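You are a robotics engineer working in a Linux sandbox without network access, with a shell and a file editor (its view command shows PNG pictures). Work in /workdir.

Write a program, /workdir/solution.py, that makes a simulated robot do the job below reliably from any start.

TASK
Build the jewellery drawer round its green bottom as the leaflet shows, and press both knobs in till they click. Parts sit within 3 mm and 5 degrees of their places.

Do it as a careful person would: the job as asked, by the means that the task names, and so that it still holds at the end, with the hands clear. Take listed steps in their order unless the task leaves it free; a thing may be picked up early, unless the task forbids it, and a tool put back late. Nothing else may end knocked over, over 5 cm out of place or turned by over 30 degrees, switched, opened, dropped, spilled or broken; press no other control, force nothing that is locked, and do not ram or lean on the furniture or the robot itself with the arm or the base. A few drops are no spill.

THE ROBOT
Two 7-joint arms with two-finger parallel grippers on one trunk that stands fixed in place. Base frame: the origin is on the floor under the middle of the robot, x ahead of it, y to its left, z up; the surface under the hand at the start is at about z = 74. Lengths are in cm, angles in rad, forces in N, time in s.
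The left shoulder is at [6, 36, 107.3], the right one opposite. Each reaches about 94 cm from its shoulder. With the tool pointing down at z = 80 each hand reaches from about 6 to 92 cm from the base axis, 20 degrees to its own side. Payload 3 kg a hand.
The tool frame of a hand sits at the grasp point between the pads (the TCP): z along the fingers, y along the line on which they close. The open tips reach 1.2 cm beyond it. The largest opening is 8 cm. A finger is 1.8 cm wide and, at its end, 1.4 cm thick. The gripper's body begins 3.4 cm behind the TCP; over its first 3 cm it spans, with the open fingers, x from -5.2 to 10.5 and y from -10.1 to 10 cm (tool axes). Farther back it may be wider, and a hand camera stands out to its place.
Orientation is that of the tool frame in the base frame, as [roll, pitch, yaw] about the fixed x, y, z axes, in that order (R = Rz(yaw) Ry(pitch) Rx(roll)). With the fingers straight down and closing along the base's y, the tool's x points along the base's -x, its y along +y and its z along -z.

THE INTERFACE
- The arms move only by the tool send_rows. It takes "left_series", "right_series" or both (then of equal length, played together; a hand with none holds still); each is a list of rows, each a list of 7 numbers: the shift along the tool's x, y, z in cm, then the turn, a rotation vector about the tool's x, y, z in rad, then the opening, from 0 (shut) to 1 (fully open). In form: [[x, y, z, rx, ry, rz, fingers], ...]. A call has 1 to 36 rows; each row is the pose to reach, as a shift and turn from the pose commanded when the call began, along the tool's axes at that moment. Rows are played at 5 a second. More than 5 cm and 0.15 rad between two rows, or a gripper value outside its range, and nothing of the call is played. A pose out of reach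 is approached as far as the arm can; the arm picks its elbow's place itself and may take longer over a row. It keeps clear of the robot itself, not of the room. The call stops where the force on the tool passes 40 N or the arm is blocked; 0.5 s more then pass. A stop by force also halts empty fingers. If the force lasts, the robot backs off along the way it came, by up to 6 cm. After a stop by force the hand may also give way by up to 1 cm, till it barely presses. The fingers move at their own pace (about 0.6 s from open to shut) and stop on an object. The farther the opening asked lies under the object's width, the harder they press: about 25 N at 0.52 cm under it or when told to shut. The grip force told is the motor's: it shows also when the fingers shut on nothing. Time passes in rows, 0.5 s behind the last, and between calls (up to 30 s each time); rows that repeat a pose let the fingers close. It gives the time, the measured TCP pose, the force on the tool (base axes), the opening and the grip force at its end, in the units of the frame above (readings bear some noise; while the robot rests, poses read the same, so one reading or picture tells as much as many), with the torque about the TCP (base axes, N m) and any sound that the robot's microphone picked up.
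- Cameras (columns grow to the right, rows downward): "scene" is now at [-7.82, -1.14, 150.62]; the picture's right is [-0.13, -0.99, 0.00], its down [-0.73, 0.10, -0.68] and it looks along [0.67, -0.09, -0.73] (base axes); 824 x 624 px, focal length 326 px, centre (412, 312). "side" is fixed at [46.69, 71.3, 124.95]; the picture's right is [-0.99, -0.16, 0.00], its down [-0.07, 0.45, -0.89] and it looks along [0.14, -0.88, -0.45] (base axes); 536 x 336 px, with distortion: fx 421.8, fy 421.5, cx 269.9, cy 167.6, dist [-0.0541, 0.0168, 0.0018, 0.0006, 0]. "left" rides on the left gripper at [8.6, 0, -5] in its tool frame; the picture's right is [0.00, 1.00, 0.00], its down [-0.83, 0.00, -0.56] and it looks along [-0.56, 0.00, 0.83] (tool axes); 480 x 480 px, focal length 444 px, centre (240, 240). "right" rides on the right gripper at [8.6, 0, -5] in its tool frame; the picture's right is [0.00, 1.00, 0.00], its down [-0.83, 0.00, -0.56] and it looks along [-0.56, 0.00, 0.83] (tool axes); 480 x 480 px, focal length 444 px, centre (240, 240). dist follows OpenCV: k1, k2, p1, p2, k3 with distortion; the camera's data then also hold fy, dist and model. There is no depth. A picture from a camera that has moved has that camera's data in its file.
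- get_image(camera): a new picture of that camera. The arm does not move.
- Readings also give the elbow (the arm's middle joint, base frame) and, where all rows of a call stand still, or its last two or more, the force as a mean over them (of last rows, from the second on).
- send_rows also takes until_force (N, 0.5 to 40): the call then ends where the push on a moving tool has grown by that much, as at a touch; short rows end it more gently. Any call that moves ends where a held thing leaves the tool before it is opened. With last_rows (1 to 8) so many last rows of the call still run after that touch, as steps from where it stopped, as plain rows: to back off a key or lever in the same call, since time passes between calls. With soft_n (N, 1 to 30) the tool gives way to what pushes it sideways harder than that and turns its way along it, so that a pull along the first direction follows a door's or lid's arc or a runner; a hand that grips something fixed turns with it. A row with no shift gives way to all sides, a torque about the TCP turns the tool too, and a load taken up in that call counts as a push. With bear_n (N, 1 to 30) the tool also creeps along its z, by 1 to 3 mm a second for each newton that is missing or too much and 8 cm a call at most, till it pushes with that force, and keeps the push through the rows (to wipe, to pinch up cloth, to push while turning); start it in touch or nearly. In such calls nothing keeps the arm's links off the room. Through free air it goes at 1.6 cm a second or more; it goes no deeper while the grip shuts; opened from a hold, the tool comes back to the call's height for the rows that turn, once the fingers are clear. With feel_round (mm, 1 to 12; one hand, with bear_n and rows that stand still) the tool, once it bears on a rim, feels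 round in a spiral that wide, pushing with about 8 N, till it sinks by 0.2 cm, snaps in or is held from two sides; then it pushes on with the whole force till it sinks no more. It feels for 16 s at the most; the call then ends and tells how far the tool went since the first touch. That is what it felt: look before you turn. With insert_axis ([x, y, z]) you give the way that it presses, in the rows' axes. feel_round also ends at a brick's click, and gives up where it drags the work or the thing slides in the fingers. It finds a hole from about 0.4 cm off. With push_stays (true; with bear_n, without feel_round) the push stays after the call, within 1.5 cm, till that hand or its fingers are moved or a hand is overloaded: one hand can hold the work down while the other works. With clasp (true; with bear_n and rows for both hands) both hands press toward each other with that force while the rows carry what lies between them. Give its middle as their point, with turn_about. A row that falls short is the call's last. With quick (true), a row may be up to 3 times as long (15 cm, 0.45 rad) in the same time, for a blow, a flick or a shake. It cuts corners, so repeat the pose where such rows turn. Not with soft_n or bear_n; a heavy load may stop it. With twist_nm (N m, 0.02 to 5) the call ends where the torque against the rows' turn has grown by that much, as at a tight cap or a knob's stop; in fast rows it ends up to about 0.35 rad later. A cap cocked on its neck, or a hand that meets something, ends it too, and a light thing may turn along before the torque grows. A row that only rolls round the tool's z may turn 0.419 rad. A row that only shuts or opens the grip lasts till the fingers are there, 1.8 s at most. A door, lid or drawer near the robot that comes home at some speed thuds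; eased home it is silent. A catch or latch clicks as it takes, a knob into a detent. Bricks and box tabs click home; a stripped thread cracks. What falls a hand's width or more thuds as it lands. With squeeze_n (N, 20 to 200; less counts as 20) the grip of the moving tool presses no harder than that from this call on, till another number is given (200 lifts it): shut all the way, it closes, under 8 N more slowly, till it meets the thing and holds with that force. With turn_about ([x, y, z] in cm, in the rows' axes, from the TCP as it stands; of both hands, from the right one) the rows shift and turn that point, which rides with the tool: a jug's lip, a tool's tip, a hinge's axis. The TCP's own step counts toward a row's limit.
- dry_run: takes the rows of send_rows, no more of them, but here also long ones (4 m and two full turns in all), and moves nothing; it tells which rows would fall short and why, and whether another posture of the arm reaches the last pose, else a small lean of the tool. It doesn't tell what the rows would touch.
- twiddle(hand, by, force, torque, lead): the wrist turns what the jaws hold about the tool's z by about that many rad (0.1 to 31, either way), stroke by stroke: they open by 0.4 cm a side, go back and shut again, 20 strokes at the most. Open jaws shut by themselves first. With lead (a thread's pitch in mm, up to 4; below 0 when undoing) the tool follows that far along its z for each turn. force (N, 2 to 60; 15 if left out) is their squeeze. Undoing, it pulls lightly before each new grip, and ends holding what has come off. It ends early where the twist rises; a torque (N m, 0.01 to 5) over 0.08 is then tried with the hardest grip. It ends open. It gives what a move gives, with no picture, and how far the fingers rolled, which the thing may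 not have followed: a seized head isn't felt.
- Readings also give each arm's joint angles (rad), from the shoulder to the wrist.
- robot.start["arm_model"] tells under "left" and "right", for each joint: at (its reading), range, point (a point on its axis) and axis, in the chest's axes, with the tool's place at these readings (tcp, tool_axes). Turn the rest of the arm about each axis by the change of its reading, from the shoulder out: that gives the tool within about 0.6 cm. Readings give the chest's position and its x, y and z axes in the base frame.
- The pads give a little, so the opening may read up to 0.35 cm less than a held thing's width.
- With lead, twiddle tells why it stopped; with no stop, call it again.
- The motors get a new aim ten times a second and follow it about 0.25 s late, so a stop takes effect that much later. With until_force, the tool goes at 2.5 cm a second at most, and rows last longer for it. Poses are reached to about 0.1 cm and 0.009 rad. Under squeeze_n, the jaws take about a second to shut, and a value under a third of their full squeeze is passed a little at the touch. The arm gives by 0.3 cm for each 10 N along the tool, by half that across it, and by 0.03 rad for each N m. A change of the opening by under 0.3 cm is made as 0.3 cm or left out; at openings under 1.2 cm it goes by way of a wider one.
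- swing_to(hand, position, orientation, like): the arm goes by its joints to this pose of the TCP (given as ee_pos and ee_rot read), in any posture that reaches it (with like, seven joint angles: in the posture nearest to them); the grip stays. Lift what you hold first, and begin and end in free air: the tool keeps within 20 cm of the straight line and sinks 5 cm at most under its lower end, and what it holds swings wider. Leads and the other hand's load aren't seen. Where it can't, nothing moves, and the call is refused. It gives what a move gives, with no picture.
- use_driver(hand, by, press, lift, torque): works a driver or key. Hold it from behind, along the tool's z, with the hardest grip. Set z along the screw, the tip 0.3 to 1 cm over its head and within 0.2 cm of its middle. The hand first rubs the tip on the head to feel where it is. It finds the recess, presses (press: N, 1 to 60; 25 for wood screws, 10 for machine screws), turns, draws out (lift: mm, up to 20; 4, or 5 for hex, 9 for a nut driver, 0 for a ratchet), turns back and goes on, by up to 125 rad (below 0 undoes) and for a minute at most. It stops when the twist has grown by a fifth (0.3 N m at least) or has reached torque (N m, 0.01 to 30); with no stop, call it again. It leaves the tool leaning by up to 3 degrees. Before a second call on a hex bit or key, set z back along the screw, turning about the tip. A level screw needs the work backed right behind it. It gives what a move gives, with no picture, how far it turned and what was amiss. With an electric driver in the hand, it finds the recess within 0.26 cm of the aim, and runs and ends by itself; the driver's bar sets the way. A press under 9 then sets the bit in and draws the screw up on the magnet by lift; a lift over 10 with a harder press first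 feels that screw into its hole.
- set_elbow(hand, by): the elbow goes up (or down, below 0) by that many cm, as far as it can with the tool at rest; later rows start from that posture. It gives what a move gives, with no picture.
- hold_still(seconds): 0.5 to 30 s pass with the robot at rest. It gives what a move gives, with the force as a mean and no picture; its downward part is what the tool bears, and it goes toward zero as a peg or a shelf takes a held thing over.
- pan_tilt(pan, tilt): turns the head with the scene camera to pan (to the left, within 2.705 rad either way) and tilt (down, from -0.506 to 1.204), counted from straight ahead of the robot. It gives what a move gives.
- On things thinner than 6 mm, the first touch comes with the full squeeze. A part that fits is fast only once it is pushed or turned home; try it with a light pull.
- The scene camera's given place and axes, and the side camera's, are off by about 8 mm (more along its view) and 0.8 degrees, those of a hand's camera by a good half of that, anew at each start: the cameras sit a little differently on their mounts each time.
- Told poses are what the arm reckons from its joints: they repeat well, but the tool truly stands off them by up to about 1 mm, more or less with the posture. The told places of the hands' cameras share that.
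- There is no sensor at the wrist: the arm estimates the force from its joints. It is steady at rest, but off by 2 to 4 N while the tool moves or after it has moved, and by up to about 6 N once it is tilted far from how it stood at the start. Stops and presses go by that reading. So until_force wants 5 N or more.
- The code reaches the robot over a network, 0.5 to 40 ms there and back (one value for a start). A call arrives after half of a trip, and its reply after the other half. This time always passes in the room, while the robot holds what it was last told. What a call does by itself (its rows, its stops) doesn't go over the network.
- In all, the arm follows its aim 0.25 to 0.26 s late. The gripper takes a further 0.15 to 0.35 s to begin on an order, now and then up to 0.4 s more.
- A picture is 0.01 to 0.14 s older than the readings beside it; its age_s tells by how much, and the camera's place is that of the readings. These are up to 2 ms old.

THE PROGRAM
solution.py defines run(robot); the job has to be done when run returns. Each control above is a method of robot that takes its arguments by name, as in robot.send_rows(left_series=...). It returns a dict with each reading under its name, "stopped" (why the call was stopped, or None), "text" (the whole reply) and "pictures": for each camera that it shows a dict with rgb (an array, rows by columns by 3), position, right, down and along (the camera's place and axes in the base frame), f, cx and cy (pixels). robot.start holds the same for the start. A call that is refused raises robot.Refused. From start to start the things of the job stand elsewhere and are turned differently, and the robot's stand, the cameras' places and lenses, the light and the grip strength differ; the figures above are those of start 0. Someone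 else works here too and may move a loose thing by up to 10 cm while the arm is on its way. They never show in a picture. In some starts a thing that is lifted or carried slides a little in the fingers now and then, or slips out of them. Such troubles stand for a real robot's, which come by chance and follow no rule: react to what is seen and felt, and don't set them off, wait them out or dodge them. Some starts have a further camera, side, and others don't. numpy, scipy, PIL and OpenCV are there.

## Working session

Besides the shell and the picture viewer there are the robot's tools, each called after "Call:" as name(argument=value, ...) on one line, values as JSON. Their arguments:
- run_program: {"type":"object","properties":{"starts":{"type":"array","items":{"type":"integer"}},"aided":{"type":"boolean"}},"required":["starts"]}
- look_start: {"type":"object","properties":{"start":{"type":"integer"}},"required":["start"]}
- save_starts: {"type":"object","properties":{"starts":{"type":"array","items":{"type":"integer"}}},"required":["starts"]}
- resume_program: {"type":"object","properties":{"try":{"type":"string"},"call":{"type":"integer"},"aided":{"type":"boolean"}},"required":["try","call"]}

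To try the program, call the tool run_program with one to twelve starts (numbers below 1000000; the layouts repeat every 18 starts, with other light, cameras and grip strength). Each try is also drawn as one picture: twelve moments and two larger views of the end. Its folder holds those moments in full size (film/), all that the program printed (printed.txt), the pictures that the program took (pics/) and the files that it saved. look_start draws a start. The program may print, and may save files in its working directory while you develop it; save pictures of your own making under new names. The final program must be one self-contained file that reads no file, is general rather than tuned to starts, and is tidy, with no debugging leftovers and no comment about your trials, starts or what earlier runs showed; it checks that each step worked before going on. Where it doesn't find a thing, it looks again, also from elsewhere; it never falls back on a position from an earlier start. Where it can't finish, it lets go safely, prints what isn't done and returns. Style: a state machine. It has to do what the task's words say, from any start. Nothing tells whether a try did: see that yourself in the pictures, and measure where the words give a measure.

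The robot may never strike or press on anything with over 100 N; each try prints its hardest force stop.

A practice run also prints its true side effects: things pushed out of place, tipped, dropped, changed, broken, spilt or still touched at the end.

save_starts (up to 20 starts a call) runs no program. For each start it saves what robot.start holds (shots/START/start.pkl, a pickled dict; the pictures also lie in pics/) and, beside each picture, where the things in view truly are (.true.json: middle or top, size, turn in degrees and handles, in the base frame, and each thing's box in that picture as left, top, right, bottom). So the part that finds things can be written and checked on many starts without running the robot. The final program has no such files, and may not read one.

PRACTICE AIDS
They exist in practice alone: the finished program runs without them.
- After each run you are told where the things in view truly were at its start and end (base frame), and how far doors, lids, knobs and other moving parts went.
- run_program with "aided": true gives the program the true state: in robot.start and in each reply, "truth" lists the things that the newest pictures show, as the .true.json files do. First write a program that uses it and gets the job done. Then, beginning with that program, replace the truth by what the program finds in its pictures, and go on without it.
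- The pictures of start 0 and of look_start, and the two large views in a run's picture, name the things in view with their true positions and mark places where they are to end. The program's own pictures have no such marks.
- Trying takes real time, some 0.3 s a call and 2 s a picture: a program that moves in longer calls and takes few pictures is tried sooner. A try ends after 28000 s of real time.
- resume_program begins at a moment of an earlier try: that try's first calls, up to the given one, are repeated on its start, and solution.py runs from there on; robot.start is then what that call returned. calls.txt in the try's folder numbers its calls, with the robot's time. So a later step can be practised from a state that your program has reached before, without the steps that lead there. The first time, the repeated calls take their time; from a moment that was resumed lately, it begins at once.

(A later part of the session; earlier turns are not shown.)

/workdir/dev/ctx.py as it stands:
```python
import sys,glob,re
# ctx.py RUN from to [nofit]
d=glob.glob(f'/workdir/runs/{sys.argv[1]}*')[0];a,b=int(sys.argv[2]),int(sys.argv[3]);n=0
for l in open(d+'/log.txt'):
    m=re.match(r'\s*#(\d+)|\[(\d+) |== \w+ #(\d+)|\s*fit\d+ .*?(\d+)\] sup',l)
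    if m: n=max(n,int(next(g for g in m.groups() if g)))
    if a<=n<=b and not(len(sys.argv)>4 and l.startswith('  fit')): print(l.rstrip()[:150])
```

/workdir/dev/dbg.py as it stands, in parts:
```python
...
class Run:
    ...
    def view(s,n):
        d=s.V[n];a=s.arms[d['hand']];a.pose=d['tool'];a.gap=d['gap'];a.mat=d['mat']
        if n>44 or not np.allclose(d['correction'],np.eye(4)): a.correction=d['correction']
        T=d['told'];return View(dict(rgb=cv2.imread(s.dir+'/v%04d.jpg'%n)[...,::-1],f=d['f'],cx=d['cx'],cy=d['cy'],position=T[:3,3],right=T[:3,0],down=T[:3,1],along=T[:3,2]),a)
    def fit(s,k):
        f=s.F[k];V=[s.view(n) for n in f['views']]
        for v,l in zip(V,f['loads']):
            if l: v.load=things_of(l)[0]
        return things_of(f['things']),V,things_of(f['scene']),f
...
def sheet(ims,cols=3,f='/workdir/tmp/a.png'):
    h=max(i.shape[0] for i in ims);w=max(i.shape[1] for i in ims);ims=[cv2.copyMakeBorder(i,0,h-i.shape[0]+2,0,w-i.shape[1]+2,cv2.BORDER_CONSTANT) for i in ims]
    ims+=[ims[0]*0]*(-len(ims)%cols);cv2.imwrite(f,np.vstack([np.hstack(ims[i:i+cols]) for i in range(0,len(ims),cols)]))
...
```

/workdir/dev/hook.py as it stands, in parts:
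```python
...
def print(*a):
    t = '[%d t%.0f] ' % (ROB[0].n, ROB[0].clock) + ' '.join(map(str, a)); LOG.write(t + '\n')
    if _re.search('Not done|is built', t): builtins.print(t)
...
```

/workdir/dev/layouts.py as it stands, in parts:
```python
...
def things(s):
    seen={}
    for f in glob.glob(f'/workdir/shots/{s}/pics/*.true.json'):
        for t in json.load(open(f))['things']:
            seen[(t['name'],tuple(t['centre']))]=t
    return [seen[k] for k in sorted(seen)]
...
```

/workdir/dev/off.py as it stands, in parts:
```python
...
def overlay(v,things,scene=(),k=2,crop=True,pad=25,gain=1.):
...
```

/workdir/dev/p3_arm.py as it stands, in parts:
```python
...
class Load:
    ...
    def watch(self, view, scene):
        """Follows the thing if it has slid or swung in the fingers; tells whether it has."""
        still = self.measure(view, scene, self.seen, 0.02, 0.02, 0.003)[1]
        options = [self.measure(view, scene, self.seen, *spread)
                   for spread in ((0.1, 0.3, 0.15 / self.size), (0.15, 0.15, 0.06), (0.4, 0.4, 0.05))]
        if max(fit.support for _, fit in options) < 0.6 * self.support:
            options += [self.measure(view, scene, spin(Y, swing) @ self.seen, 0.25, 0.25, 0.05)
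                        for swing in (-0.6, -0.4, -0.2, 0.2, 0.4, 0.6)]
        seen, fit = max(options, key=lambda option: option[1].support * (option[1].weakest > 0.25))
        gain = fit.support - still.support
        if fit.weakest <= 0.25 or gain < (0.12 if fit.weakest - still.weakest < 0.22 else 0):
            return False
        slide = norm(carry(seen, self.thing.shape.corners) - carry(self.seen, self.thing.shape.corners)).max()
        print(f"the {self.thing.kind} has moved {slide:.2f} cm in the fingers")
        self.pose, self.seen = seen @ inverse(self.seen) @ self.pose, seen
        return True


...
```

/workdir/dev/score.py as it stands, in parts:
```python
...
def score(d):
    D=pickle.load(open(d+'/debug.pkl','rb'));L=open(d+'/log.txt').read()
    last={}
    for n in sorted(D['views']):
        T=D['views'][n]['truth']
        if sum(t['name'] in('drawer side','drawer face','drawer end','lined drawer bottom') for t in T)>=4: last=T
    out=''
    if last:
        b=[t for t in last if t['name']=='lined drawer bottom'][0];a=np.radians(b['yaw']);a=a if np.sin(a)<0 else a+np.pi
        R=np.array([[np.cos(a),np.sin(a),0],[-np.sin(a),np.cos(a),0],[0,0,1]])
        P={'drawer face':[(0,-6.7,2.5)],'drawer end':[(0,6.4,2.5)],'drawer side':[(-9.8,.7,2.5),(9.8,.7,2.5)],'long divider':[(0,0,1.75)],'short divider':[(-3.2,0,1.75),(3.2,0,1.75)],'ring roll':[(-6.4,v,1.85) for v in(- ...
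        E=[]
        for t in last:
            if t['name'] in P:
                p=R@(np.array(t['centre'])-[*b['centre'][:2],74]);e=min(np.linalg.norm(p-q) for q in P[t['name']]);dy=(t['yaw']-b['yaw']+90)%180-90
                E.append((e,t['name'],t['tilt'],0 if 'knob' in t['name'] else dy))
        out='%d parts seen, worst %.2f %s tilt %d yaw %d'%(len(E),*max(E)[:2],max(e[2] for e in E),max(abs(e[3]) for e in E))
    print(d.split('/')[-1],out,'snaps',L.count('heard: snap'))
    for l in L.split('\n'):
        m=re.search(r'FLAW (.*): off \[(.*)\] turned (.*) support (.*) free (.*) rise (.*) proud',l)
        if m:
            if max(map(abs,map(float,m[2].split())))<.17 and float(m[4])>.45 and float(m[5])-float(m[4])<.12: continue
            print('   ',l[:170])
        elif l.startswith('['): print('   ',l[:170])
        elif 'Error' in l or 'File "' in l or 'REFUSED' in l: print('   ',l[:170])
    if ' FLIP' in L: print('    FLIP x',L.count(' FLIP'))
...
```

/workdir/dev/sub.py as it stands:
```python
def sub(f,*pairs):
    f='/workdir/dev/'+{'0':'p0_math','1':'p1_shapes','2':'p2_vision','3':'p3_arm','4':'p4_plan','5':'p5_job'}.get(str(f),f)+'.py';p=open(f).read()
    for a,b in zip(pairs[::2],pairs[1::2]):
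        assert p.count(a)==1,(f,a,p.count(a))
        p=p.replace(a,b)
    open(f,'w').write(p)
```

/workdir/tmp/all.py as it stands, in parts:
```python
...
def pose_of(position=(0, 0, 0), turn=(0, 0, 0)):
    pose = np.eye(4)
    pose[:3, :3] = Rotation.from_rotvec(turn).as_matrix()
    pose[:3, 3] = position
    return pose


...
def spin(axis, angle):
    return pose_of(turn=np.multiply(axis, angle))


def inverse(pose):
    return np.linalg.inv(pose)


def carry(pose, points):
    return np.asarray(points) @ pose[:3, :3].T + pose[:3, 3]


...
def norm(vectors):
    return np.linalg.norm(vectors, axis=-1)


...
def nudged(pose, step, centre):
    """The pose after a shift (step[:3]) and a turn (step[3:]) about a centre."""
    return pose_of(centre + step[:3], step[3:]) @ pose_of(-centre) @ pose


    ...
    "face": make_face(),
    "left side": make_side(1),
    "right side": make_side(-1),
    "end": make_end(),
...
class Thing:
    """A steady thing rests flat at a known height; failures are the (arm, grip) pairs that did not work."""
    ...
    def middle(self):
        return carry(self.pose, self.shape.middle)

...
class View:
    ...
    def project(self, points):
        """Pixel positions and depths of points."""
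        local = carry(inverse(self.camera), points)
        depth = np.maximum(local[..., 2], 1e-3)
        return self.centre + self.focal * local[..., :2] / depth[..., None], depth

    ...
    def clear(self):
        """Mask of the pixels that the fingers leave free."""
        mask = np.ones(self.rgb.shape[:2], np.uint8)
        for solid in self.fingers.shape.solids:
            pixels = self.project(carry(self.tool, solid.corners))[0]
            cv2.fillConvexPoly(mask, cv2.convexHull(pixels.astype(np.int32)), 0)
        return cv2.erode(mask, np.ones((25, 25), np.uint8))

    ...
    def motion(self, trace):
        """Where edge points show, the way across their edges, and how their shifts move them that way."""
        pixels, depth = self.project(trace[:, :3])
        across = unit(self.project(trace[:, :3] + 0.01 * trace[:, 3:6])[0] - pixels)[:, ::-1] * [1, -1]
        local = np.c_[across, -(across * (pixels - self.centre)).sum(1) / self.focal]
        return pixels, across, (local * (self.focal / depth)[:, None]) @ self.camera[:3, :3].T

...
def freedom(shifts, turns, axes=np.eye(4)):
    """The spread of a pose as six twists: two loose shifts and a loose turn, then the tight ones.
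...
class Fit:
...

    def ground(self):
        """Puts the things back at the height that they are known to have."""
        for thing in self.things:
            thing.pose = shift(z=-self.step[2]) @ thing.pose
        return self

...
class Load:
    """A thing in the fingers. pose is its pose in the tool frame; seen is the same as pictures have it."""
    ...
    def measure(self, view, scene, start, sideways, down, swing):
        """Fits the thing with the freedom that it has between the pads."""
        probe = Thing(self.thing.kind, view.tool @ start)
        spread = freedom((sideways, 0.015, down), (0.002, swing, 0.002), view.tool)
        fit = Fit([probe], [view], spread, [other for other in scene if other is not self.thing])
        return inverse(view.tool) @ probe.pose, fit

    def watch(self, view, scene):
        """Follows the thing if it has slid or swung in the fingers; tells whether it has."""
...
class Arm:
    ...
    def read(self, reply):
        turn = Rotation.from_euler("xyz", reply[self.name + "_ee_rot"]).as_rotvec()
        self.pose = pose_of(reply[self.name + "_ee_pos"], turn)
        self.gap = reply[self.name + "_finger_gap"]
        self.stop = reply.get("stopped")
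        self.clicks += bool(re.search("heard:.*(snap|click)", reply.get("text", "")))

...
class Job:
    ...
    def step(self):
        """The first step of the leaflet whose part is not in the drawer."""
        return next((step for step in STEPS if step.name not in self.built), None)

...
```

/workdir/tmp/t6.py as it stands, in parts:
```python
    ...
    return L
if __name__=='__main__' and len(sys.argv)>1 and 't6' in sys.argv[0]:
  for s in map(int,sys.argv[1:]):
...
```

```bash
cd /workdir && grep -h "caught" runs/01[5678]*/log.txt | sed 's/\[.*\] //' | sort | uniq -c | sort -k3 | head -60; grep -c "" runs/018*/log.txt; grep -n "the end is caught" runs/01[78]*/log.txt
```

```text
      1 the end is caught 2.84 cm over its seat
      1 the end is caught 3.75 cm over its seat
      1 the face is caught 0.55 cm over its seat
      2 the knob is caught 0.56 cm over its seat
      1 the knob is caught 0.85 cm over its seat
      1 the pillow is caught 0.85 cm over its seat
      3 the pillow is caught 1.02 cm over its seat
      1 the pillow is caught 1.09 cm over its seat
      1 the roll is caught 2.25 cm over its seat
      1 the roll is caught 2.40 cm over its seat
      1 the roll is caught 2.41 cm over its seat
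      1 the roll is caught 2.47 cm over its seat
      1 the roll is caught 2.61 cm over its seat
      3 the roll is caught 2.62 cm over its seat
      1 the roll is caught 2.63 cm over its seat
      4 the roll is caught 2.64 cm over its seat
      2 the roll is caught 2.66 cm over its seat
      1 the roll is caught 2.67 cm over its seat
      3 the roll is caught 2.68 cm over its seat
      4 the roll is caught 2.69 cm over its seat
      7 the roll is caught 2.70 cm over its seat
      6 the roll is caught 2.71 cm over its seat
      4 the roll is caught 2.72 cm over its seat
      1 the short divider is caught -0.23 cm over its seat
      1 the short divider is caught -0.26 cm over its seat
      1 the short divider is caught -0.31 cm over its seat
      1 the short divider is caught 0.14 cm over its seat
      1 the short divider is caught 0.16 cm over its seat
      1 the short divider is caught 0.24 cm over its seat
      1 the short divider is caught 0.31 cm over its seat
      1 the short divider is caught 1.15 cm over its seat
      2 the short divider is caught 1.17 cm over its seat
      1 the short divider is caught 1.18 cm over its seat
      1 the short divider is caught 1.21 cm over its seat
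      1 the short divider is caught 3.11 cm over its seat
      1 the short divider is caught 3.13 cm over its seat
      1 the short divider is caught 3.31 cm over its seat
      1 the short divider is caught 3.82 cm over its seat
      1 the short divider is caught 3.88 cm over its seat
      1 the short divider is caught 3.89 cm over its seat
      1 the short divider is caught 3.96 cm over its seat
      1 the short divider is caught 4.14 cm over its seat
      1 the short divider is caught 4.33 cm over its seat
      1 the short divider is caught 4.39 cm over its seat
      1 the short divider is caught 4.40 cm over its seat
runs/018_start37/log.txt:1471
runs/018_start38/log.txt:766
runs/018_start39/log.txt:1445
runs/018_start40/log.txt:2273
runs/018_start41/log.txt:336
runs/018_start43/log.txt:2136
runs/018_start44/log.txt:1617
runs/018_start45/log.txt:2139
runs/017_start0/log.txt:386:[260 t358] the end is caught 2.84 cm over its seat
runs/017_start24/log.txt:395:[254 t345] the end is caught 3.75 cm over its seat
```

```bash
cd /workdir && grep "short divider is caught" runs/01[5678]*/log.txt | sed 's/runs.//; s/log.txt//' | cut -c1-90; python3 dev/ctx.py 017_start0 250 275 | cut -c1-140
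```

```text
017_start0/:[354 t460] the short divider is caught 0.16 cm over its seat
017_start0/:[361 t468] the short divider is caught 3.82 cm over its seat
017_start0/:[417 t531] the short divider is caught -0.31 cm over its seat
017_start0/:[423 t539] the short divider is caught 3.96 cm over its seat
017_start0/:[443 t558] the short divider is caught -0.23 cm over its seat
017_start0/:[449 t566] the short divider is caught 3.89 cm over its seat
017_start0/:[467 t582] the short divider is caught 0.14 cm over its seat
017_start0/:[476 t593] the short divider is caught 3.13 cm over its seat
017_start0/:[524 t660] the short divider is caught -0.26 cm over its seat
017_start0/:[534 t672] the short divider is caught 4.14 cm over its seat
017_start29/:[399 t490] the short divider is caught 0.24 cm over its seat
017_start29/:[405 t498] the short divider is caught 3.88 cm over its seat
017_start29/:[415 t508] the short divider is caught 4.33 cm over its seat
017_start29/:[425 t516] the short divider is caught 4.39 cm over its seat
017_start29/:[435 t525] the short divider is caught 4.40 cm over its seat
017_start29/:[453 t542] the short divider is caught 0.31 cm over its seat
018_start38/:[294 t383] the short divider is caught 3.11 cm over its seat
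018_start38/:[303 t392] the short divider is caught 3.31 cm over its seat
018_start38/:[319 t408] the short divider is caught 1.17 cm over its seat
018_start38/:[336 t426] the short divider is caught 1.17 cm over its seat
018_start38/:[354 t445] the short divider is caught 1.15 cm over its seat
018_start38/:[373 t465] the short divider is caught 1.18 cm over its seat
018_start40/:[391 t490] the short divider is caught 1.21 cm over its seat
  fit164 end [250] sup 0.94/0.61 n 49 [-0.  0. -0.] [-0. -0. -0.]
  fit165 end [250] sup 0.94/0.61 n 49 [-0.    0.02 -0.02] [-0.001 -0.    -0.   ]
  fit166 end [250] sup 0.94/0.61 n 49 [-0.    0.02 -0.02] [-0.002 -0.    -0.   ]
  fit167 end [250] sup 0.94/0.61 n 49 [-0.    0.02 -0.03] [-0.002 -0.    -0.   ]
  fit168 4 [248, 250] sup 0.61/0.54 n 355 [-0.01  0.   -0.05] [ 0.     0.    -0.001]
  #251 t350 r n2  p[ 72.12 -10.48  83.73] F[ 0.  0. -2.] gap0.96
  #252 t351 r n2  p[ 72.11 -10.49  83.73] F[ 1.  0. -2.] gap0.96
  #253 t352 r n2  p[ 72.11 -10.48  83.73] F[ 0.  0. -2.] gap0.96
  #254 t352 r n2  p[ 72.04 -10.53  83.79] F[ 1.  0. -3.] gap0.96
== lower #254
  #255 t354 r n6 until=7 p[ 72.04 -10.5   82.92] F[ 0.  0. -2.] gap0.96
  fit169 end [256] sup 0.92/0.60 n 49 [-0.01  0.    0.  ] [ 0.    -0.     0.001]
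  fit170 end [256] sup 0.92/0.60 n 49 [-0.01  0.02 -0.  ] [ 0.002 -0.     0.001]
  fit171 end [256] sup 0.93/0.61 n 49 [-0.01  0.04  0.03] [0.009 0.    0.001]
  fit172 end [256] sup 0.93/0.60 n 47 [-0.01  0.04  0.02] [0.009 0.    0.   ]
  #257 t356 r n6 until=7 p[ 72.1  -10.56  82.31] F[-1. -1.  2.] gap0.99
  fit173 end [258] sup 0.91/0.59 n 49 [-0.   -0.01 -0.03] [ 0.004 -0.     0.001]
  fit174 end [258] sup 0.93/0.60 n 49 [-0.01  0.03 -0.08] [0.004 0.    0.001]
  fit175 end [258] sup 0.94/0.62 n 49 [-0.01  0.06  0.  ] [0.023 0.001 0.   ]
  fit176 end [258] sup 0.94/0.62 n 49 [-0.01  0.06 -0.  ] [0.023 0.001 0.   ]
  #259 t358 r n6 until=7 p[ 72.01 -10.52  81.23] F[-0.  1. -1.] gap0.99
  fit177 end [260] sup 0.76/0.20 n 49 [-0.01 -0.   -0.02] [ 0.003 -0.    -0.   ]
  fit178 end [260] sup 0.92/0.59 n 49 [-0.02  0.   -0.13] [ 0.007 -0.    -0.   ]
  fit179 end [260] sup 0.95/0.63 n 49 [-0.02  0.05 -0.  ] [ 0.038  0.002 -0.001]
  fit180 end [260] sup 0.95/0.62 n 47 [-0.02  0.05 -0.  ] [ 0.038  0.002 -0.001]
[260 t358] the end has moved 0.39 cm in the fingers
[260 t358] the end is caught 2.84 cm over its seat
  #261 t360 r n8  p[ 71.98 -10.48  84.12] F[-0.  1. -3.] gap0.99
== align #261
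  #262 t361 r n3  p[ 72.03 -10.47  84.3 ] F[-1.  0. -2.] gap0.99
  fit181 end [263] sup 0.93/0.60 n 49 [ 0.03  0.01 -0.  ] [-0.     0.001  0.002]
  fit182 end [263] sup 0.94/0.63 n 51 [ 0.03  0.06 -0.04] [-0.001  0.001  0.002]
  fit183 end [263] sup 0.94/0.63 n 51 [ 0.03  0.06 -0.06] [-0.004  0.001  0.002]
  fit184 end [263] sup 0.94/0.63 n 50 [ 0.03  0.07 -0.08] [-0.007  0.001  0.002]
  fit185 4 [248, 263] sup 0.63/0.52 n 348 [ 0.02  0.   -0.04] [0. 0. 0.]
  #264 t362 r n2  p[ 72.06 -10.47  83.77] F[ 0.  1. -1.] gap0.99
== lower #264
  #265 t364 r n6 until=7 p[ 72.05 -10.49  82.94] F[0. 1. 0.] gap0.99
  fit186 end [266] sup 0.94/0.62 n 49 [-0.    0.01  0.01] [-0.001 -0.    -0.   ]
  fit187 end [266] sup 0.94/0.62 n 49 [-0.    0.03 -0.01] [-0. -0. -0.]
  fit188 end [266] sup 0.94/0.62 n 49 [-0.    0.03 -0.01] [-0.002 -0.    -0.   ]
  fit189 end [266] sup 0.94/0.62 n 49 [-0.01  0.04 -0.02] [-0.002 -0.    -0.   ]
  #267 t366 r n6 until=7 p[ 72.12 -10.44  82.13] F[-0.  0. -0.] gap0.99
  fit190 end [268] sup 0.94/0.62 n 49 [-0.01  0.   -0.  ] [ 0.    -0.    -0.001]
  fit191 end [268] sup 0.94/0.62 n 49 [-0.01  0.02 -0.02] [-0.    -0.    -0.001]
  fit192 end [268] sup 0.94/0.62 n 49 [-0.01  0.02 -0.03] [-0.001 -0.    -0.001]
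  fit193 end [268] sup 0.94/0.62 n 49 [-0.01  0.03 -0.03] [-0.002 -0.    -0.001]
  #269 t367 r n6 until=7 p[ 72.13 -10.45  81.26] F[-0. -0.  1.] gap0.99
  fit194 end [270] sup 0.94/0.62 n 49 [0.01 0.01 0.01] [-0.001  0.     0.   ]
  fit195 end [270] sup 0.94/0.62 n 49 [ 0.    0.04 -0.01] [-0.001  0.     0.   ]
  fit196 end [270] sup 0.94/0.62 n 49 [ 0.    0.04 -0.02] [-0.004 -0.     0.   ]
  fit197 end [270] sup 0.94/0.63 n 51 [ 0.    0.05 -0.02] [-0.002  0.     0.   ]
  #271 t369 r n6 until=7 p[ 72.07 -10.46  80.47] F[-1. -0.  0.] gap0.99
  fit198 end [272] sup 0.93/0.62 n 49 [0.01 0.01 0.01] [-0.001  0.001  0.   ]
  fit199 end [272] sup 0.93/0.62 n 51 [ 0.01  0.05 -0.01] [-0.001  0.001  0.   ]
  fit200 end [272] sup 0.93/0.61 n 49 [ 0.01  0.05 -0.03] [-0.005  0.     0.   ]
  fit201 end [272] sup 0.93/0.62 n 51 [ 0.01  0.06 -0.04] [-0.004  0.     0.   ]
  #273 t371 r n6 until=7 p[ 72.05 -10.53  79.64] F[-1. -0.  0.] gap0.99
  fit202 end [274] sup 0.91/0.60 n 49 [ 0.03  0.01 -0.01] [0.    0.001 0.001]
  fit203 end [274] sup 0.92/0.62 n 51 [ 0.03  0.05 -0.06] [-0.001  0.001  0.001]
  fit204 end [274] sup 0.92/0.62 n 51 [ 0.03  0.06 -0.07] [-0.003  0.001  0.001]
  fit205 end [274] sup 0.92/0.62 n 52 [ 0.02  0.06 -0.11] [-0.009  0.001  0.001]
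  #275 t373 r n6 until=7 p[ 72.07 -10.5   78.77] F[ 0. -0.  1.] gap0.99
```

```bash
cd /workdir && cat > tmp/q.py <<'E'
exec(open('/workdir/dev/dbg.py').read())
R=Run('018_start38')
for n in sorted(R.V):
    if 283<=n<=320:
        T=R.V[n]['truth'];f=[t for t in T if t['name']=='drawer face'];e=[t for t in T if t['name']=='drawer end']
        d=[t for t in T if t['name']=='short divider']
        if not f: print(n,'noface');continue
        f=f[0];a=np.radians(f['yaw']);a=a if np.sin(a)<0 else a+np.pi
        M=np.array([[np.cos(a),np.sin(a),0],[-np.sin(a),np.cos(a),0],[0,0,1]])
        loc=lambda t:(M@(np.array(t['centre'])-[*f['centre'][:2],74])-[0,6.7,0]).round(2)
        print(n,R.V[n]['state'],[(loc(t),t['yaw']-f['yaw'],t['tilt']) for t in d+e if abs(loc(t)[:2]).max()<9])
print(T[0])
E
python3 tmp/q.py
```

```text
285 approach [(array([-3.25, -0.06, 11.2 ]), 0.0, 0), (array([-0.09,  6.51,  2.5 ]), 0.0, 0)]
287 align [(array([-3.25, -0.06,  7.1 ]), 0.0, 0), (array([-0.09,  6.51,  2.5 ]), 0.0, 0)]
292 lower [(array([-3.25, -0.16,  6.  ]), 0.0, 2), (array([-0.09,  6.51,  2.5 ]), 0.0, 0)]
294 lower [(array([-3.25, -0.16,  5.4 ]), 0.0, 9), (array([-0.09,  6.41,  2.5 ]), 0.0, 0)]
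297 align [(array([-3.24, -0.26,  7.5 ]), 0.0, 3), (array([-0.09,  6.41,  2.5 ]), 0.0, 0)]
301 lower [(array([-3.24, -0.26,  6.1 ]), 0.0, 3), (array([-0.09,  6.41,  2.5 ]), 0.0, 0)]
303 lower [(array([-3.24, -0.26,  5.5 ]), 0.0, 7), (array([-0.09,  6.41,  2.5 ]), 0.0, 0)]
306 align [(array([-3.14, -0.36,  7.5 ]), 0.0, 5), (array([-0.09,  6.41,  2.5 ]), 0.0, 0)]
310 lower [(array([-3.14, -0.26,  6.2 ]), 0.0, 5), (array([-0.09,  6.41,  2.5 ]), 0.0, 0)]
312 lower [(array([-3.14, -0.26,  5.5 ]), 0.0, 7), (array([-0.09,  6.41,  2.5 ]), 0.0, 0)]
314 lower [(array([-3.24, -0.36,  4.9 ]), 0.0, 14), (array([-0.09,  6.41,  2.5 ]), 0.0, 0)]
316 lower [(array([-3.24, -0.26,  4.2 ]), 1.0, 20), (array([-0.09,  6.41,  2.5 ]), 0.0, 0)]
318 lower [(array([-3.24, -0.26,  4.  ]), 0.0, 22), (array([-0.09,  6.41,  2.5 ]), 0.0, 0)]
{'name': 'lined drawer bottom', 'centre': [70.1, -0.9, 74.2], 'size': [19.3, 12.5, 0.5], 'yaw': -93.0, 'tilt': 0, 'foot_top_z': [74.0, 74.5]}
```

```bash
cd /workdir && cat > tmp/w1.py <<'E'
exec(open('/workdir/dev/dbg.py').read())
import builtins
NM={'face':'drawer face','left side':'drawer side','right side':'drawer side','end':'drawer end','roll':'ring roll','pillow':'watch pillow','cover':'small cover','pull':'drawer pull','knob':'ebony knob'}
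def err(R,v,n,L):
    P=v.tool@L.seen;c=carry(P,L.thing.shape.middle);tilt=np.degrees(np.arccos(P[2,2].clip(-1,1)))
    T=[t for t in R.V[n]['truth'] if t['name']==NM.get(L.thing.kind,L.thing.kind)]
    if not T: return None
    t=min(T,key=lambda t:norm(np.array(t['centre'])-c))
    return norm(np.array(t['centre'])-c),tilt-t['tilt']
msgs=[]
def print(*a): msgs.append(' '.join(map(str,a)))
def replay(name,kinds=None,verbose=False):
    R=Run(name);L=None;out=[];N=0
    for k,f in enumerate(R.F):
        if len(f['things'])!=1 or len(f['views'])!=1: continue
        s=norm(f['spread'].T);kind=f['things'][0][0]
        if kinds and kind not in kinds: continue
        n=f['views'][0]
        if f['state']=='pick' and np.allclose(np.sort(s[[0,1,3]]),[.04,.05,.08]):
            T,V,S,_=R.fit(k+2);v=V[0];v.load=v.fingers
            L=Load.__new__(Load);L.thing=T[0];L.size=T[0].shape.size.max();L.seen=inverse(v.tool)@T[0].pose
            L.seen,fit=L.measure(v,S,L.seen,.08,.08,.1/L.size);L.pose=L.first=L.seen;L.support=fit.support;L.count=fit.count;L.pinned=fit.weakest>.25
        elif L and L.thing.kind==kind and np.allclose(s[:2],.02,atol=1e-3):
            T,V,S,_=R.fit(k);v=V[0];v.load=v.fingers;msgs.clear();moved=L.watch(v,S);e=err(R,v,n,L);N+=1
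            bad=e and e[0]<3 and (e[0]>.25 or abs(e[1])>2.2)
            if moved or bad or verbose: out.append('%s%d %s %s%s'%('!' if bad else '',n,kind[:7],msgs[0].split('moved ')[1][:4] if moved else '-',' e%.2f/%.0f'%e if e else ''))
    builtins.print(name,N,' | '.join(out),flush=True)
if __name__=='__main__':
    for r in sys.argv[1:]: replay(r)
E
export OMP_NUM_THREADS=1 OPENBLAS_NUM_THREADS=1
(python3 tmp/w1.py 017_start0 017_start24 017_start29 018_start37 018_start38 018_start39 > tmp/o1.txt 2>&1 &
python3 tmp/w1.py 018_start40 018_start43 018_start44 018_start45 > tmp/o2.txt 2>&1; wait); cut -c1-900 tmp/o1.txt tmp/o2.txt
```

```text
017_start0 138 260 end 0.40 e0.08/0 | 461 short d 0.19 e0.20/-1 | !470 short d - e0.25/-3 | !474 short d - e0.23/-3 | !476 short d - e0.22/-3 | 763 pillow 0.17 e0.20/1
017_start24 93 !135 left si - e0.31/0 | !137 left si - e0.27/0 | !139 left si - e0.27/0 | !141 left si - e0.30/0 | !143 left si - e0.26/0 | !204 right s - e0.28/-1 | !209 right s - e0.27/-1 | !213 right s - e0.31/-1 | !243 end - e0.28/0 | !252 end - e0.29/0 | 254 end 0.54 e0.24/-0 | !257 end - e0.28/0 | !260 end - e0.29/0 | !266 end - e0.29/0 | !268 end - e0.27/0 | !270 end - e0.25/0 | !294 long di - e0.29/0 | !305 long di - e0.27/0 | !307 long di - e0.25/0 | !309 long di - e0.28/0 | !311 long di - e0.26/0 | !313 long di - e0.27/0 | !338 short d - e0.32/0 | !340 short d - e0.39/0 | !347 short d - e0.36/-1 | !349 short d - e0.39/-2 | !351 short d - e0.38/-2 | !353 short d - e0.40/-2 | !355 short d - e0.43/-1 | !379 short d - e0.43/0 | !381 short d - e0.42/0 | !385 short d - e0.41/-0 | !387 short d - e0.42/-0 | !389 short d - e0.46/0 | !391 short d - e0.44/0 | !393 short d - e0.37/0 | !395
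017_start29 109 846 knob 0.08
018_start37 91 178 right s 0.64 e0.13/0 | 489 pillow 0.20 e0.20/1
018_start38 70 !244 long di - e0.39/-1 | !246 long di - e0.45/0 | !253 long di - e0.41/1 | !255 long di - e0.41/1 | !257 long di - e0.48/-1 | !259 long di - e0.42/-1 | !261 long di - e0.43/-1 | !263 long di - e0.39/1 | !294 short d 0.60 e0.33/-4 | !297 short d - e0.30/-3 | !301 short d - e0.30/-3 | !303 short d 0.29 e0.38/-5 | !306 short d - e0.34/-5 | !310 short d - e0.43/-5 | !312 short d - e0.46/-7 | !314 short d - e0.77/-14 | !316 short d - e0.97/-20 | !318 short d - e1.07/-22 | !322 short d - e1.09/-23 | !327 short d - e1.00/-23 | !329 short d - e1.05/-22 | !331 short d - e1.04/-22 | !333 short d - e0.97/-22 | !335 short d - e1.06/-22 | !339 short d - e0.97/-22 | !345 short d - e1.08/-22 | !347 short d - e1.03/-22 | !349 short d - e1.01/-22 | !351 short d - e1.01/-22 | !353 short d - e1.00/-22 | !357 short d - e1.04/-22 | !364 short d - e1.06/-22 | !366 short d - e1.01/-22 | !368 sh
018_start39 89 !268 long di - e0.26/0 | !270 long di - e0.25/0 | !275 long di - e0.30/0 | !277 long di - e0.27/0 | !279 long di - e0.26/0 | !281 long di - e0.25/0 | 503 pillow 0.17 e0.20/1 | 593 knob 0.51
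018_start40 113 !103 face - e0.60/0 | !105 face - e0.60/0 | !112 face - e0.64/-0 | !115 face - e0.58/0 | !122 face - e0.60/1 | !124 face 0.54 e0.65/1 | !165 face - e0.40/0 | !350 long di - e0.27/1 | !564 roll - e0.46/1 | !566 roll - e0.44/1 | !575 roll - e0.44/1 | !597 pillow 0.27 e0.38/0 | !599 pillow - e0.45/-1 | !610 pillow 0.62 e0.98/-0 | !613 pillow 0.58 e0.45/-0 | !620 pillow 0.63 e1.03/0 | !623 pillow 0.86 e0.49/3 | !634 pillow 0.77 e0.95/0 | !637 pillow 0.57 e0.44/0 | !648 pillow 0.64 e0.98/1 | !651 pillow 0.86 e0.50/0 | !660 pillow 0.74 e0.89/-1 | !682 cover - e0.49/1 | !684 cover - e0.55/1 | !689 cover - e0.49/1 | !711 cover - e0.45/1 | !713 cover - e0.45/1 | !722 cover - e0.47/1
018_start43 138 !178 left si - e0.29/1 | !180 left si - e0.27/1 | 288 end 0.62 e0.21/1 | !299 end - e0.25/-1 | !309 end - e0.26/1 | !342 long di - e0.26/0
018_start44 97 503 roll 0.14 e0.17/1 | 539 pillow 0.13 e0.11/1
018_start45 75 !416 roll - e0.28/1 | !418 roll - e0.27/1 | !427 roll - e0.28/1 | !458 pillow - e0.28/0 | !541 cover - e0.27/0 | 607 knob 0.78
```

```bash
cd /workdir && cat > tmp/e.py <<'E'
import sys;sys.path.insert(0,'/workdir/dev')
from sub import sub
sub(3,'''        self.support = fit.support

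    def measure(self, view, scene, start, sideways, down, swing):
        """Fits the thing with the freedom that it has between the pads."""
        probe = Thing(self.thing.kind, view.tool @ start)
        spread = freedom((sideways, 0.015, down), (0.002, swing, 0.002), view.tool)
''','''        self.support, self.count = fit.support, fit.count

    def measure(self, view, scene, start, sideways, down, swing):
        """Fits the thing with the freedom that it has: it can slide between the pads and swing about their middle."""
        probe = Thing(self.thing.kind, view.tool @ start)
        spread = freedom((sideways, 0.015, down), (0.002, swing, 0.002), view.tool)
        spread[:3] += np.cross(spread[3:].T, probe.middle - carry(view.tool, self.PIVOT)).T
''','''    def __init__(self, thing, grip, origin, view, scene):
''','''    PIVOT = (0, 0, 0.4)

    def __init__(self, thing, grip, origin, view, scene):
''','''        still = self.measure(view, scene, self.seen, 0.02, 0.02, 0.003)[1]
        options = [self.measure(view, scene, self.seen, *spread)
                   for spread in ((0.1, 0.3, 0.15 / self.size), (0.15, 0.15, 0.06), (0.4, 0.4, 0.05))]
        if max(fit.support for _, fit in options) < 0.6 * self.support:
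            options += [self.measure(view, scene, spin(Y, swing) @ self.seen, 0.25, 0.25, 0.05)
                        for swing in (-0.6, -0.4, -0.2, 0.2, 0.4, 0.6)]
        seen, fit = max(options, key=lambda option: option[1].support * (option[1].weakest > 0.25))
        gain = fit.support - still.support
        if fit.weakest <= 0.25 or gain < (0.12 if fit.weakest - still.weakest < 0.22 else 0):
            return False
''','''        def merit(option):
            return option[1].support * (option[1].weakest > 0.25 and option[1].count > 0.5 * self.count)

        still = self.measure(view, scene, self.seen, 0.02, 0.02, 0.003)[1]
        self.count = max(self.count, still.count)
        options = [self.measure(view, scene, self.seen, *spread)
                   for spread in ((0.1, 0.3, 0.15 / self.size), (0.03, 0.03, 0.06), (0.4, 0.4, 0.05))]
        if max(map(merit, options)) < 0.6 * self.support:
            starts = [nudged(self.seen, np.r_[0, 0, 0, swing * Y], self.PIVOT) for swing in np.linspace(-0.6, 0.6, 6)]
            options += [self.measure(view, scene, start, 0.15, 0.15, 0.05) for start in starts]
        seen, fit = max(options, key=merit)
        if merit((seen, fit)) <= still.support + 0.12 * (fit.weakest - still.weakest < 0.22):
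            return False
''')
sub(0,'return pose_of(centre + step[:3], step[3:]) @ pose_of(-centre) @ pose','return pose_of(centre + step[:3], step[3:]) @ pose_of(np.negative(centre)) @ pose')
E
python3 tmp/e.py
sed -i 's/bad=e and e\[0\]<3 and (e\[0\]>.25 or abs(e\[1\])>2.2)/bad=e and e[0]<3 and (e[0]>.7 or abs(e[1])>2.2)/' tmp/w1.py
export OMP_NUM_THREADS=1 OPENBLAS_NUM_THREADS=1
(python3 tmp/w1.py 017_start0 017_start24 017_start29 018_start37 018_start38 018_start39 > tmp/o1.txt 2>&1 &
python3 tmp/w1.py 018_start40 018_start43 018_start44 018_start45 > tmp/o2.txt 2>&1; wait); cut -c1-700 tmp/o1.txt tmp/o2.txt
```

```text
017_start0 138 260 end 0.41 e0.07/0 | 459 short d 0.17 e0.17/-1 | !470 short d - e0.23/-3 | !474 short d - e0.21/-3 | !476 short d - e0.20/-3 | 854 knob 0.14
017_start24 93 254 end 0.51 e0.25/-0 | 533 pillow 0.27 e0.12/-1 | 813 knob 0.15
017_start29 109 794 knob 0.12
018_start37 91 178 right s 0.63 e0.12/0
018_start38 70 292 short d 0.17 e0.24/-2 | !294 short d - e0.47/-9 | 297 short d 0.54 e0.34/-1 | !303 short d 0.63 e0.38/-5 | !306 short d - e0.36/-4 | !310 short d - e0.42/-5 | !312 short d - e0.45/-7 | !314 short d - e0.74/-14 | !316 short d - e0.93/-20 | !318 short d - e1.02/-21 | 322 short d 3.42 e0.07/-1
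018_start39 89 593 knob 0.41
018_start40 113 124 face 0.58 e0.66/1
018_start43 138 247 right s 0.20 e0.12/0 | 288 end 0.63 e0.21/1
018_start44 97 
018_start45 75 607 knob 0.80
```

```bash
cd /workdir && cat > tmp/q.py <<'E'
exec(open('/workdir/tmp/w1.py').read().split("if __name__")[0])
R=Run('018_start38')
ks={f['views'][0]:k for k,f in reversed(list(enumerate(R.F))) if len(f['things'])==1 and f['things'][0][0]=='short divider' and len(f['views'])==1}
T,V,S,f=R.fit(ks[287]);L=Load.__new__(Load);L.thing=T[0];L.size=12.4;L.seen=inverse(V[0].tool)@T[0].pose
ims=[]
for n,tilt in ((287,0),(292,2),(294,9),(303,9),(314,19),(316,25)):
    T,V,S,f=R.fit(ks[n]);v=V[0];v.load=v.fingers
    o=[]
    for sw in np.radians([-3,0,3,6,9,12,15,18,21,24,27]):
        p,ft=L.measure(v,S,nudged(L.seen,np.r_[0,0,0,-sw*Y],L.PIVOT),.03,.03,.015);o.append((ft.support,ft.weakest,ft.count,p))
    builtins.print(n,' '.join('%.2f/%.2f/%d'%x[:3] for x in o))
    ims.append(overlay(v,[Thing('short divider',v.tool@nudged(L.seen,np.r_[0,0,0,-np.radians(tilt)*Y],L.PIVOT))],S,k=1,crop=False,gain=1.3))
sheet(ims)
E
python3 tmp/q.py
```

```text
287 0.68/0.35/62 0.74/0.55/61 0.75/0.55/61 0.65/0.31/60 0.59/0.22/61 0.52/0.14/61 0.53/0.23/60 0.48/0.20/60 0.54/0.16/50 0.55/0.14/47 0.49/0.10/44
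292 0.64/0.12/59 0.72/0.47/56 0.72/0.47/56 0.70/0.46/56 0.64/0.15/54 0.58/0.17/54 0.55/0.19/54 0.54/0.23/52 0.54/0.15/45 0.52/0.15/42 0.51/0.11/41
294 0.59/0.15/51 0.63/0.22/48 0.66/0.07/48 0.77/0.41/45 0.79/0.41/45 0.75/0.40/46 0.71/0.34/42 0.69/0.32/42 0.67/0.26/40 0.61/0.00/33 0.55/0.00/34
303 0.51/0.10/52 0.56/0.09/50 0.62/0.15/50 0.63/0.10/47 0.71/0.36/47 0.73/0.38/47 0.69/0.38/48 0.63/0.20/46 0.62/0.24/46 0.63/0.21/40 0.60/0.15/36
314 0.49/0.11/49 0.52/0.11/45 0.54/0.07/45 0.59/0.09/43 0.63/0.11/41 0.66/0.14/40 0.69/0.16/39 0.74/0.34/38 0.73/0.31/37 0.68/0.14/35 0.70/0.00/32
316 0.39/0.08/42 0.44/0.14/38 0.48/0.16/38 0.53/0.00/31 0.57/0.00/31 0.60/0.00/29 0.69/0.00/26 0.74/0.00/25 0.73/0.00/25 0.73/0.00/24 0.73/0.00/25
```

View /workdir/tmp/a.png

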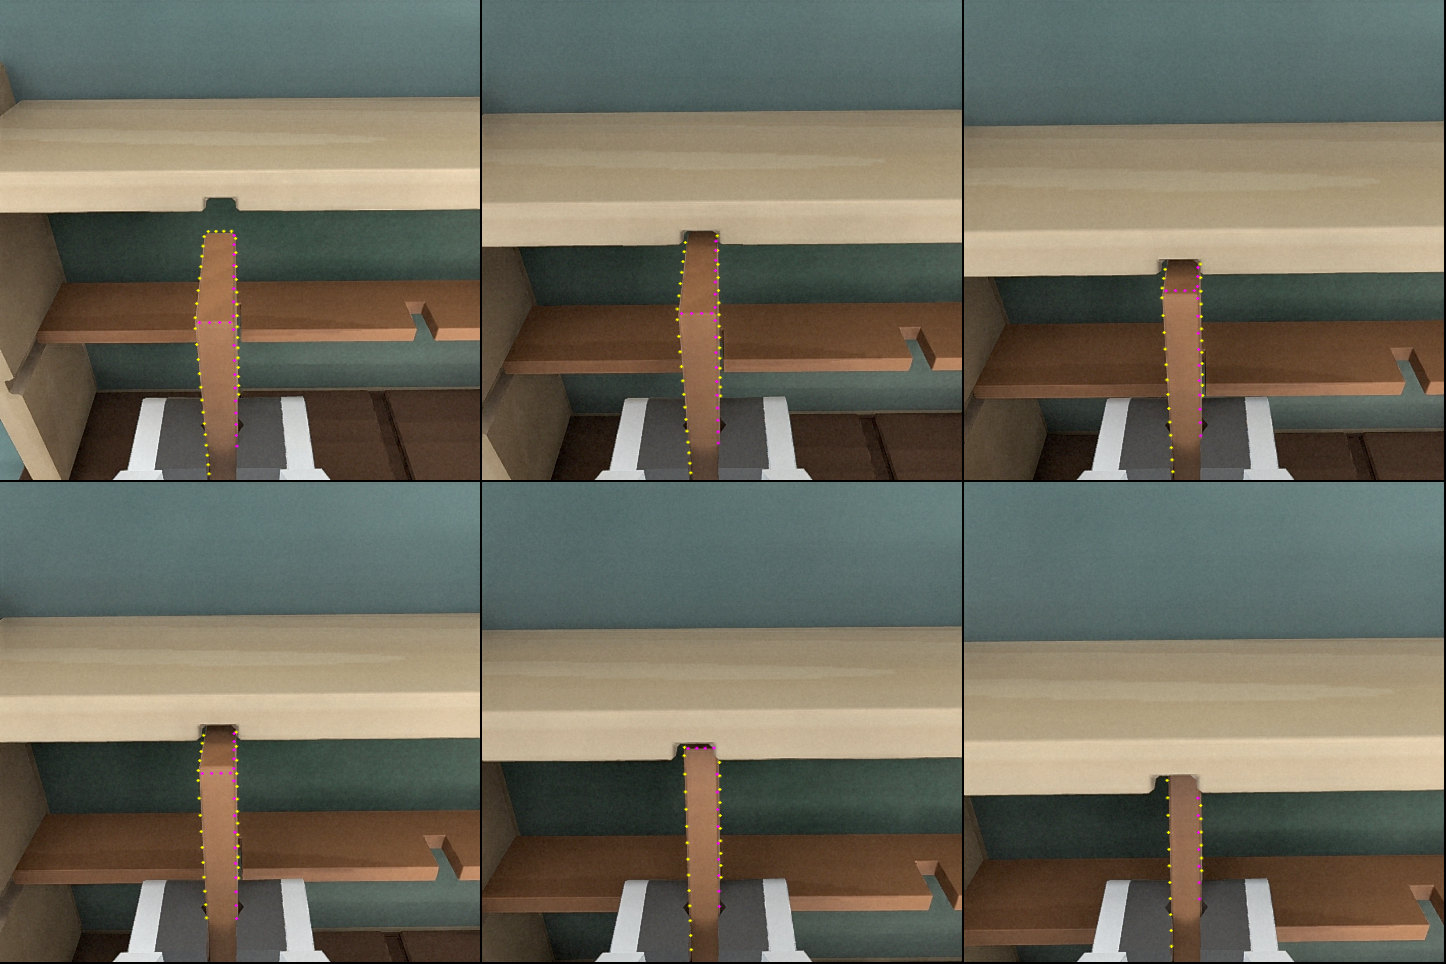

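```bash
cd /workdir && cat > tmp/e.py <<'E'
import sys,re;sys.path.insert(0,'/workdir/dev')
from sub import sub
p=open('dev/p3_arm.py').read();a=p.index('        def merit(option):');b=p.index('        slide = norm(carry(seen')
sub(3,p[a:b],'''        still = self.measure(view, scene, self.seen, 0.02, 0.02, 0.003)[1]
        self.count = max(self.count, still.count)
        starts = [(nudged(self.seen, np.r_[0, 0, 0, swing * Y], self.PIVOT), 0.03, 0.03, 0.025)
                  for swing in np.linspace(-0.6, 0.6, 13)]
        starts += [(self.seen, 0.1, 0.3, 0.15 / self.size), (self.seen, 0.4, 0.4, 0.05)]
        options = []
        for start in starts:
            seen, fit = self.measure(view, scene, *start)
            if fit.weakest > 0.25 and fit.count > 0.5 * self.count:
                margin = 0.12 * (fit.weakest - still.weakest < 0.22) + 0.04 * (start[1] > 0.05)
                options.append((fit.support - still.support - margin, seen))
        gain, seen = max(options, key=lambda option: option[0], default=(0, None))
        if gain <= 0:
            return False
''')
E
python3 tmp/e.py
export OMP_NUM_THREADS=1 OPENBLAS_NUM_THREADS=1
time (python3 tmp/w1.py 017_start0 017_start24 017_start29 018_start37 018_start38 018_start39 > tmp/o1.txt 2>&1 &
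python3 tmp/w1.py 018_start40 018_start43 018_start44 018_start45 > tmp/o2.txt 2>&1; wait); cut -c1-700 tmp/o1.txt tmp/o2.txt
cat > tmp/q.py <<'E'
exec(open('/workdir/dev/dbg.py').read())
ims=[]
for r,n in (('018_start39',593),('018_start45',607)):
    R=Run(r)
    ks=[k for k,f in enumerate(R.F) if f['things'][0][0]=='knob' and n-12<f['views'][0]<=n+2 and len(f['views'])==1]
    ns=sorted({R.F[k]['views'][0] for k in ks});print(ns)
    for m in ns[-3:]:
        kk=[k for k in ks if R.F[k]['views'][0]==m]
        T,V,S,f=R.fit(kk[-1]);im=overlay(V[0],T,S,k=1,crop=False,gain=1.8);ims.append(cv2.resize(im[280:,120:360],None,fx=2,fy=2))
sheet(ims)
E
python3 tmp/q.py
```

```text
017_start0 138 260 end 0.38 e0.07/-0 | 459 short d 0.43 e0.11/1
017_start24 93 254 end 0.47 e0.27/-0 | 533 pillow 0.27 e0.12/-1 | 813 knob 0.17
017_start29 109 
018_start37 91 178 right s 0.63 e0.12/0
018_start38 70 292 short d 0.26 e0.14/-0 | 294 short d 0.86 e0.08/-1 | 303 short d 0.36 e0.14/-2 | !306 short d - e0.14/-2 | !312 short d - e0.18/-4 | !314 short d - e0.48/-11 | !316 short d - e0.68/-17 | !318 short d - e0.78/-19 | 322 short d 3.02 e0.06/1
018_start39 89 593 knob 0.37 | 668 knob 0.40
018_start40 113 124 face 0.58 e0.66/1 | 956 knob 0.43
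018_start43 138 247 right s 0.19 e0.12/0 | 288 end 0.63 e0.21/1
018_start44 97 
018_start45 75 607 knob 0.49
[582, 588, 593, 595]
[602, 607, 609]
real	1m53.226s
user	3m14.641s
sys	0m0.760s
```

View /workdir/tmp/a.png

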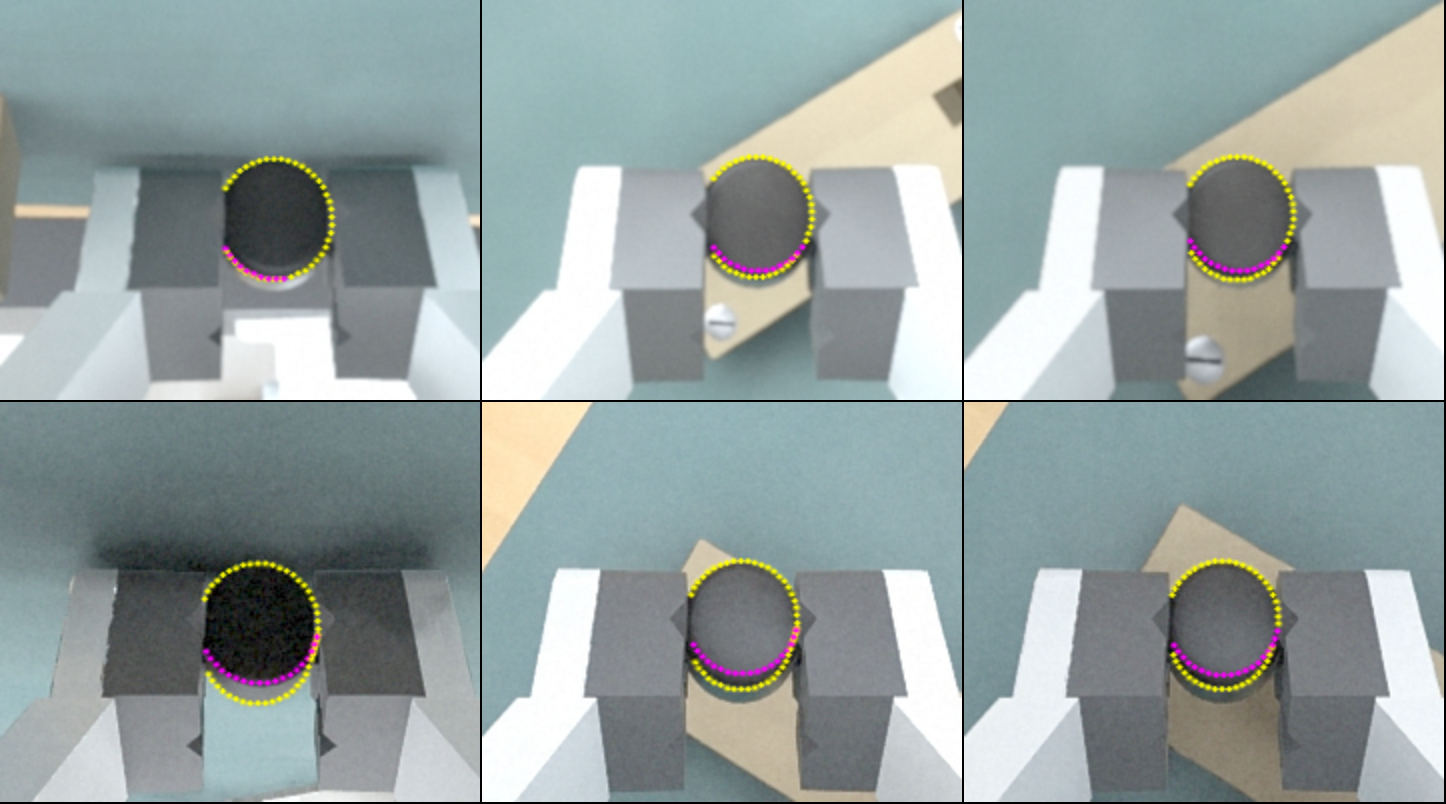

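```bash
cd /workdir && cat > tmp/e.py <<'E'
import sys,re;sys.path.insert(0,'/workdir/dev')
from sub import sub
p=open('dev/p3_arm.py').read();a=p.index('        still = self.measure(view, scene, self.seen, 0.02');b=p.index('        slide = norm(carry(seen')
sub(3,p[a:b],'''        still = self.measure(view, scene, self.seen, 0.02, 0.02, 0.003)[1]
        self.count = max(self.count, still.count)
        swings = np.linspace(-0.6, 0.6, 13) if self.size > 3 else ()
        starts = [(nudged(self.seen, np.r_[0, 0, 0, swing * Y], self.PIVOT), 0.03, 0.03, 0.025) for swing in swings]
        far = min(0.4, 0.08 * self.size)
        starts += [(self.seen, 0.25 * far, 0.75 * far, 0.15 / self.size), (self.seen, far, far, 0.05)]
        options = []
        for start in starts:
            seen, fit = self.measure(view, scene, *start)
            if fit.weakest > 0.25 and fit.count > 0.5 * self.count and fit.pixels_from(view.tool @ self.seen) > 6:
                margin = 0.12 * (fit.weakest - still.weakest < 0.22) + 0.04 * (start[1] > 0.03)
                options.append((fit.support - still.support - margin, seen))
        gain, seen = max(options, key=lambda option: option[0], default=(0, None))
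        if gain <= 0:
            return False
''')
sub(2,'''    def ground(self):''','''    def pixels_from(self, pose):
        """How far the edges have moved in the first picture, at the most, since the first thing had a pose."""
        view, trace = self.traces[0]
        pixels, across, _ = view.motion(trace)
        before = view.project(carry(pose @ inverse(self.things[0].pose), trace[:, :3]))[0]
        return abs(((pixels - before) * across).sum(1)).max()

    def ground(self):''')
E
python3 tmp/e.py
export OMP_NUM_THREADS=1 OPENBLAS_NUM_THREADS=1
time (python3 tmp/w1.py 017_start0 017_start24 017_start29 018_start37 018_start38 018_start39 > tmp/o1.txt 2>&1 &
python3 tmp/w1.py 018_start40 018_start43 018_start44 018_start45 > tmp/o2.txt 2>&1; wait); cut -c1-700 tmp/o1.txt tmp/o2.txt
```

```text
017_start0 138 260 end 0.38 e0.07/-0 | 459 short d 0.43 e0.11/1
017_start24 93 254 end 0.47 e0.27/-0 | 533 pillow 0.27 e0.12/-1
017_start29 109 
018_start37 91 178 right s 0.63 e0.12/0
018_start38 70 292 short d 0.26 e0.14/-0 | 294 short d 0.86 e0.08/-1 | 303 short d 0.36 e0.14/-2 | !306 short d - e0.14/-2 | !312 short d - e0.18/-4 | !314 short d - e0.48/-11 | !316 short d - e0.68/-17 | !318 short d - e0.78/-19 | 322 short d 3.02 e0.06/1
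018_start39 89 
018_start40 113 124 face 0.58 e0.66/1
018_start43 138 288 end 0.63 e0.21/1
018_start44 97 
018_start45 75 
real	1m50.764s
user	3m11.324s
sys	0m0.587s
```

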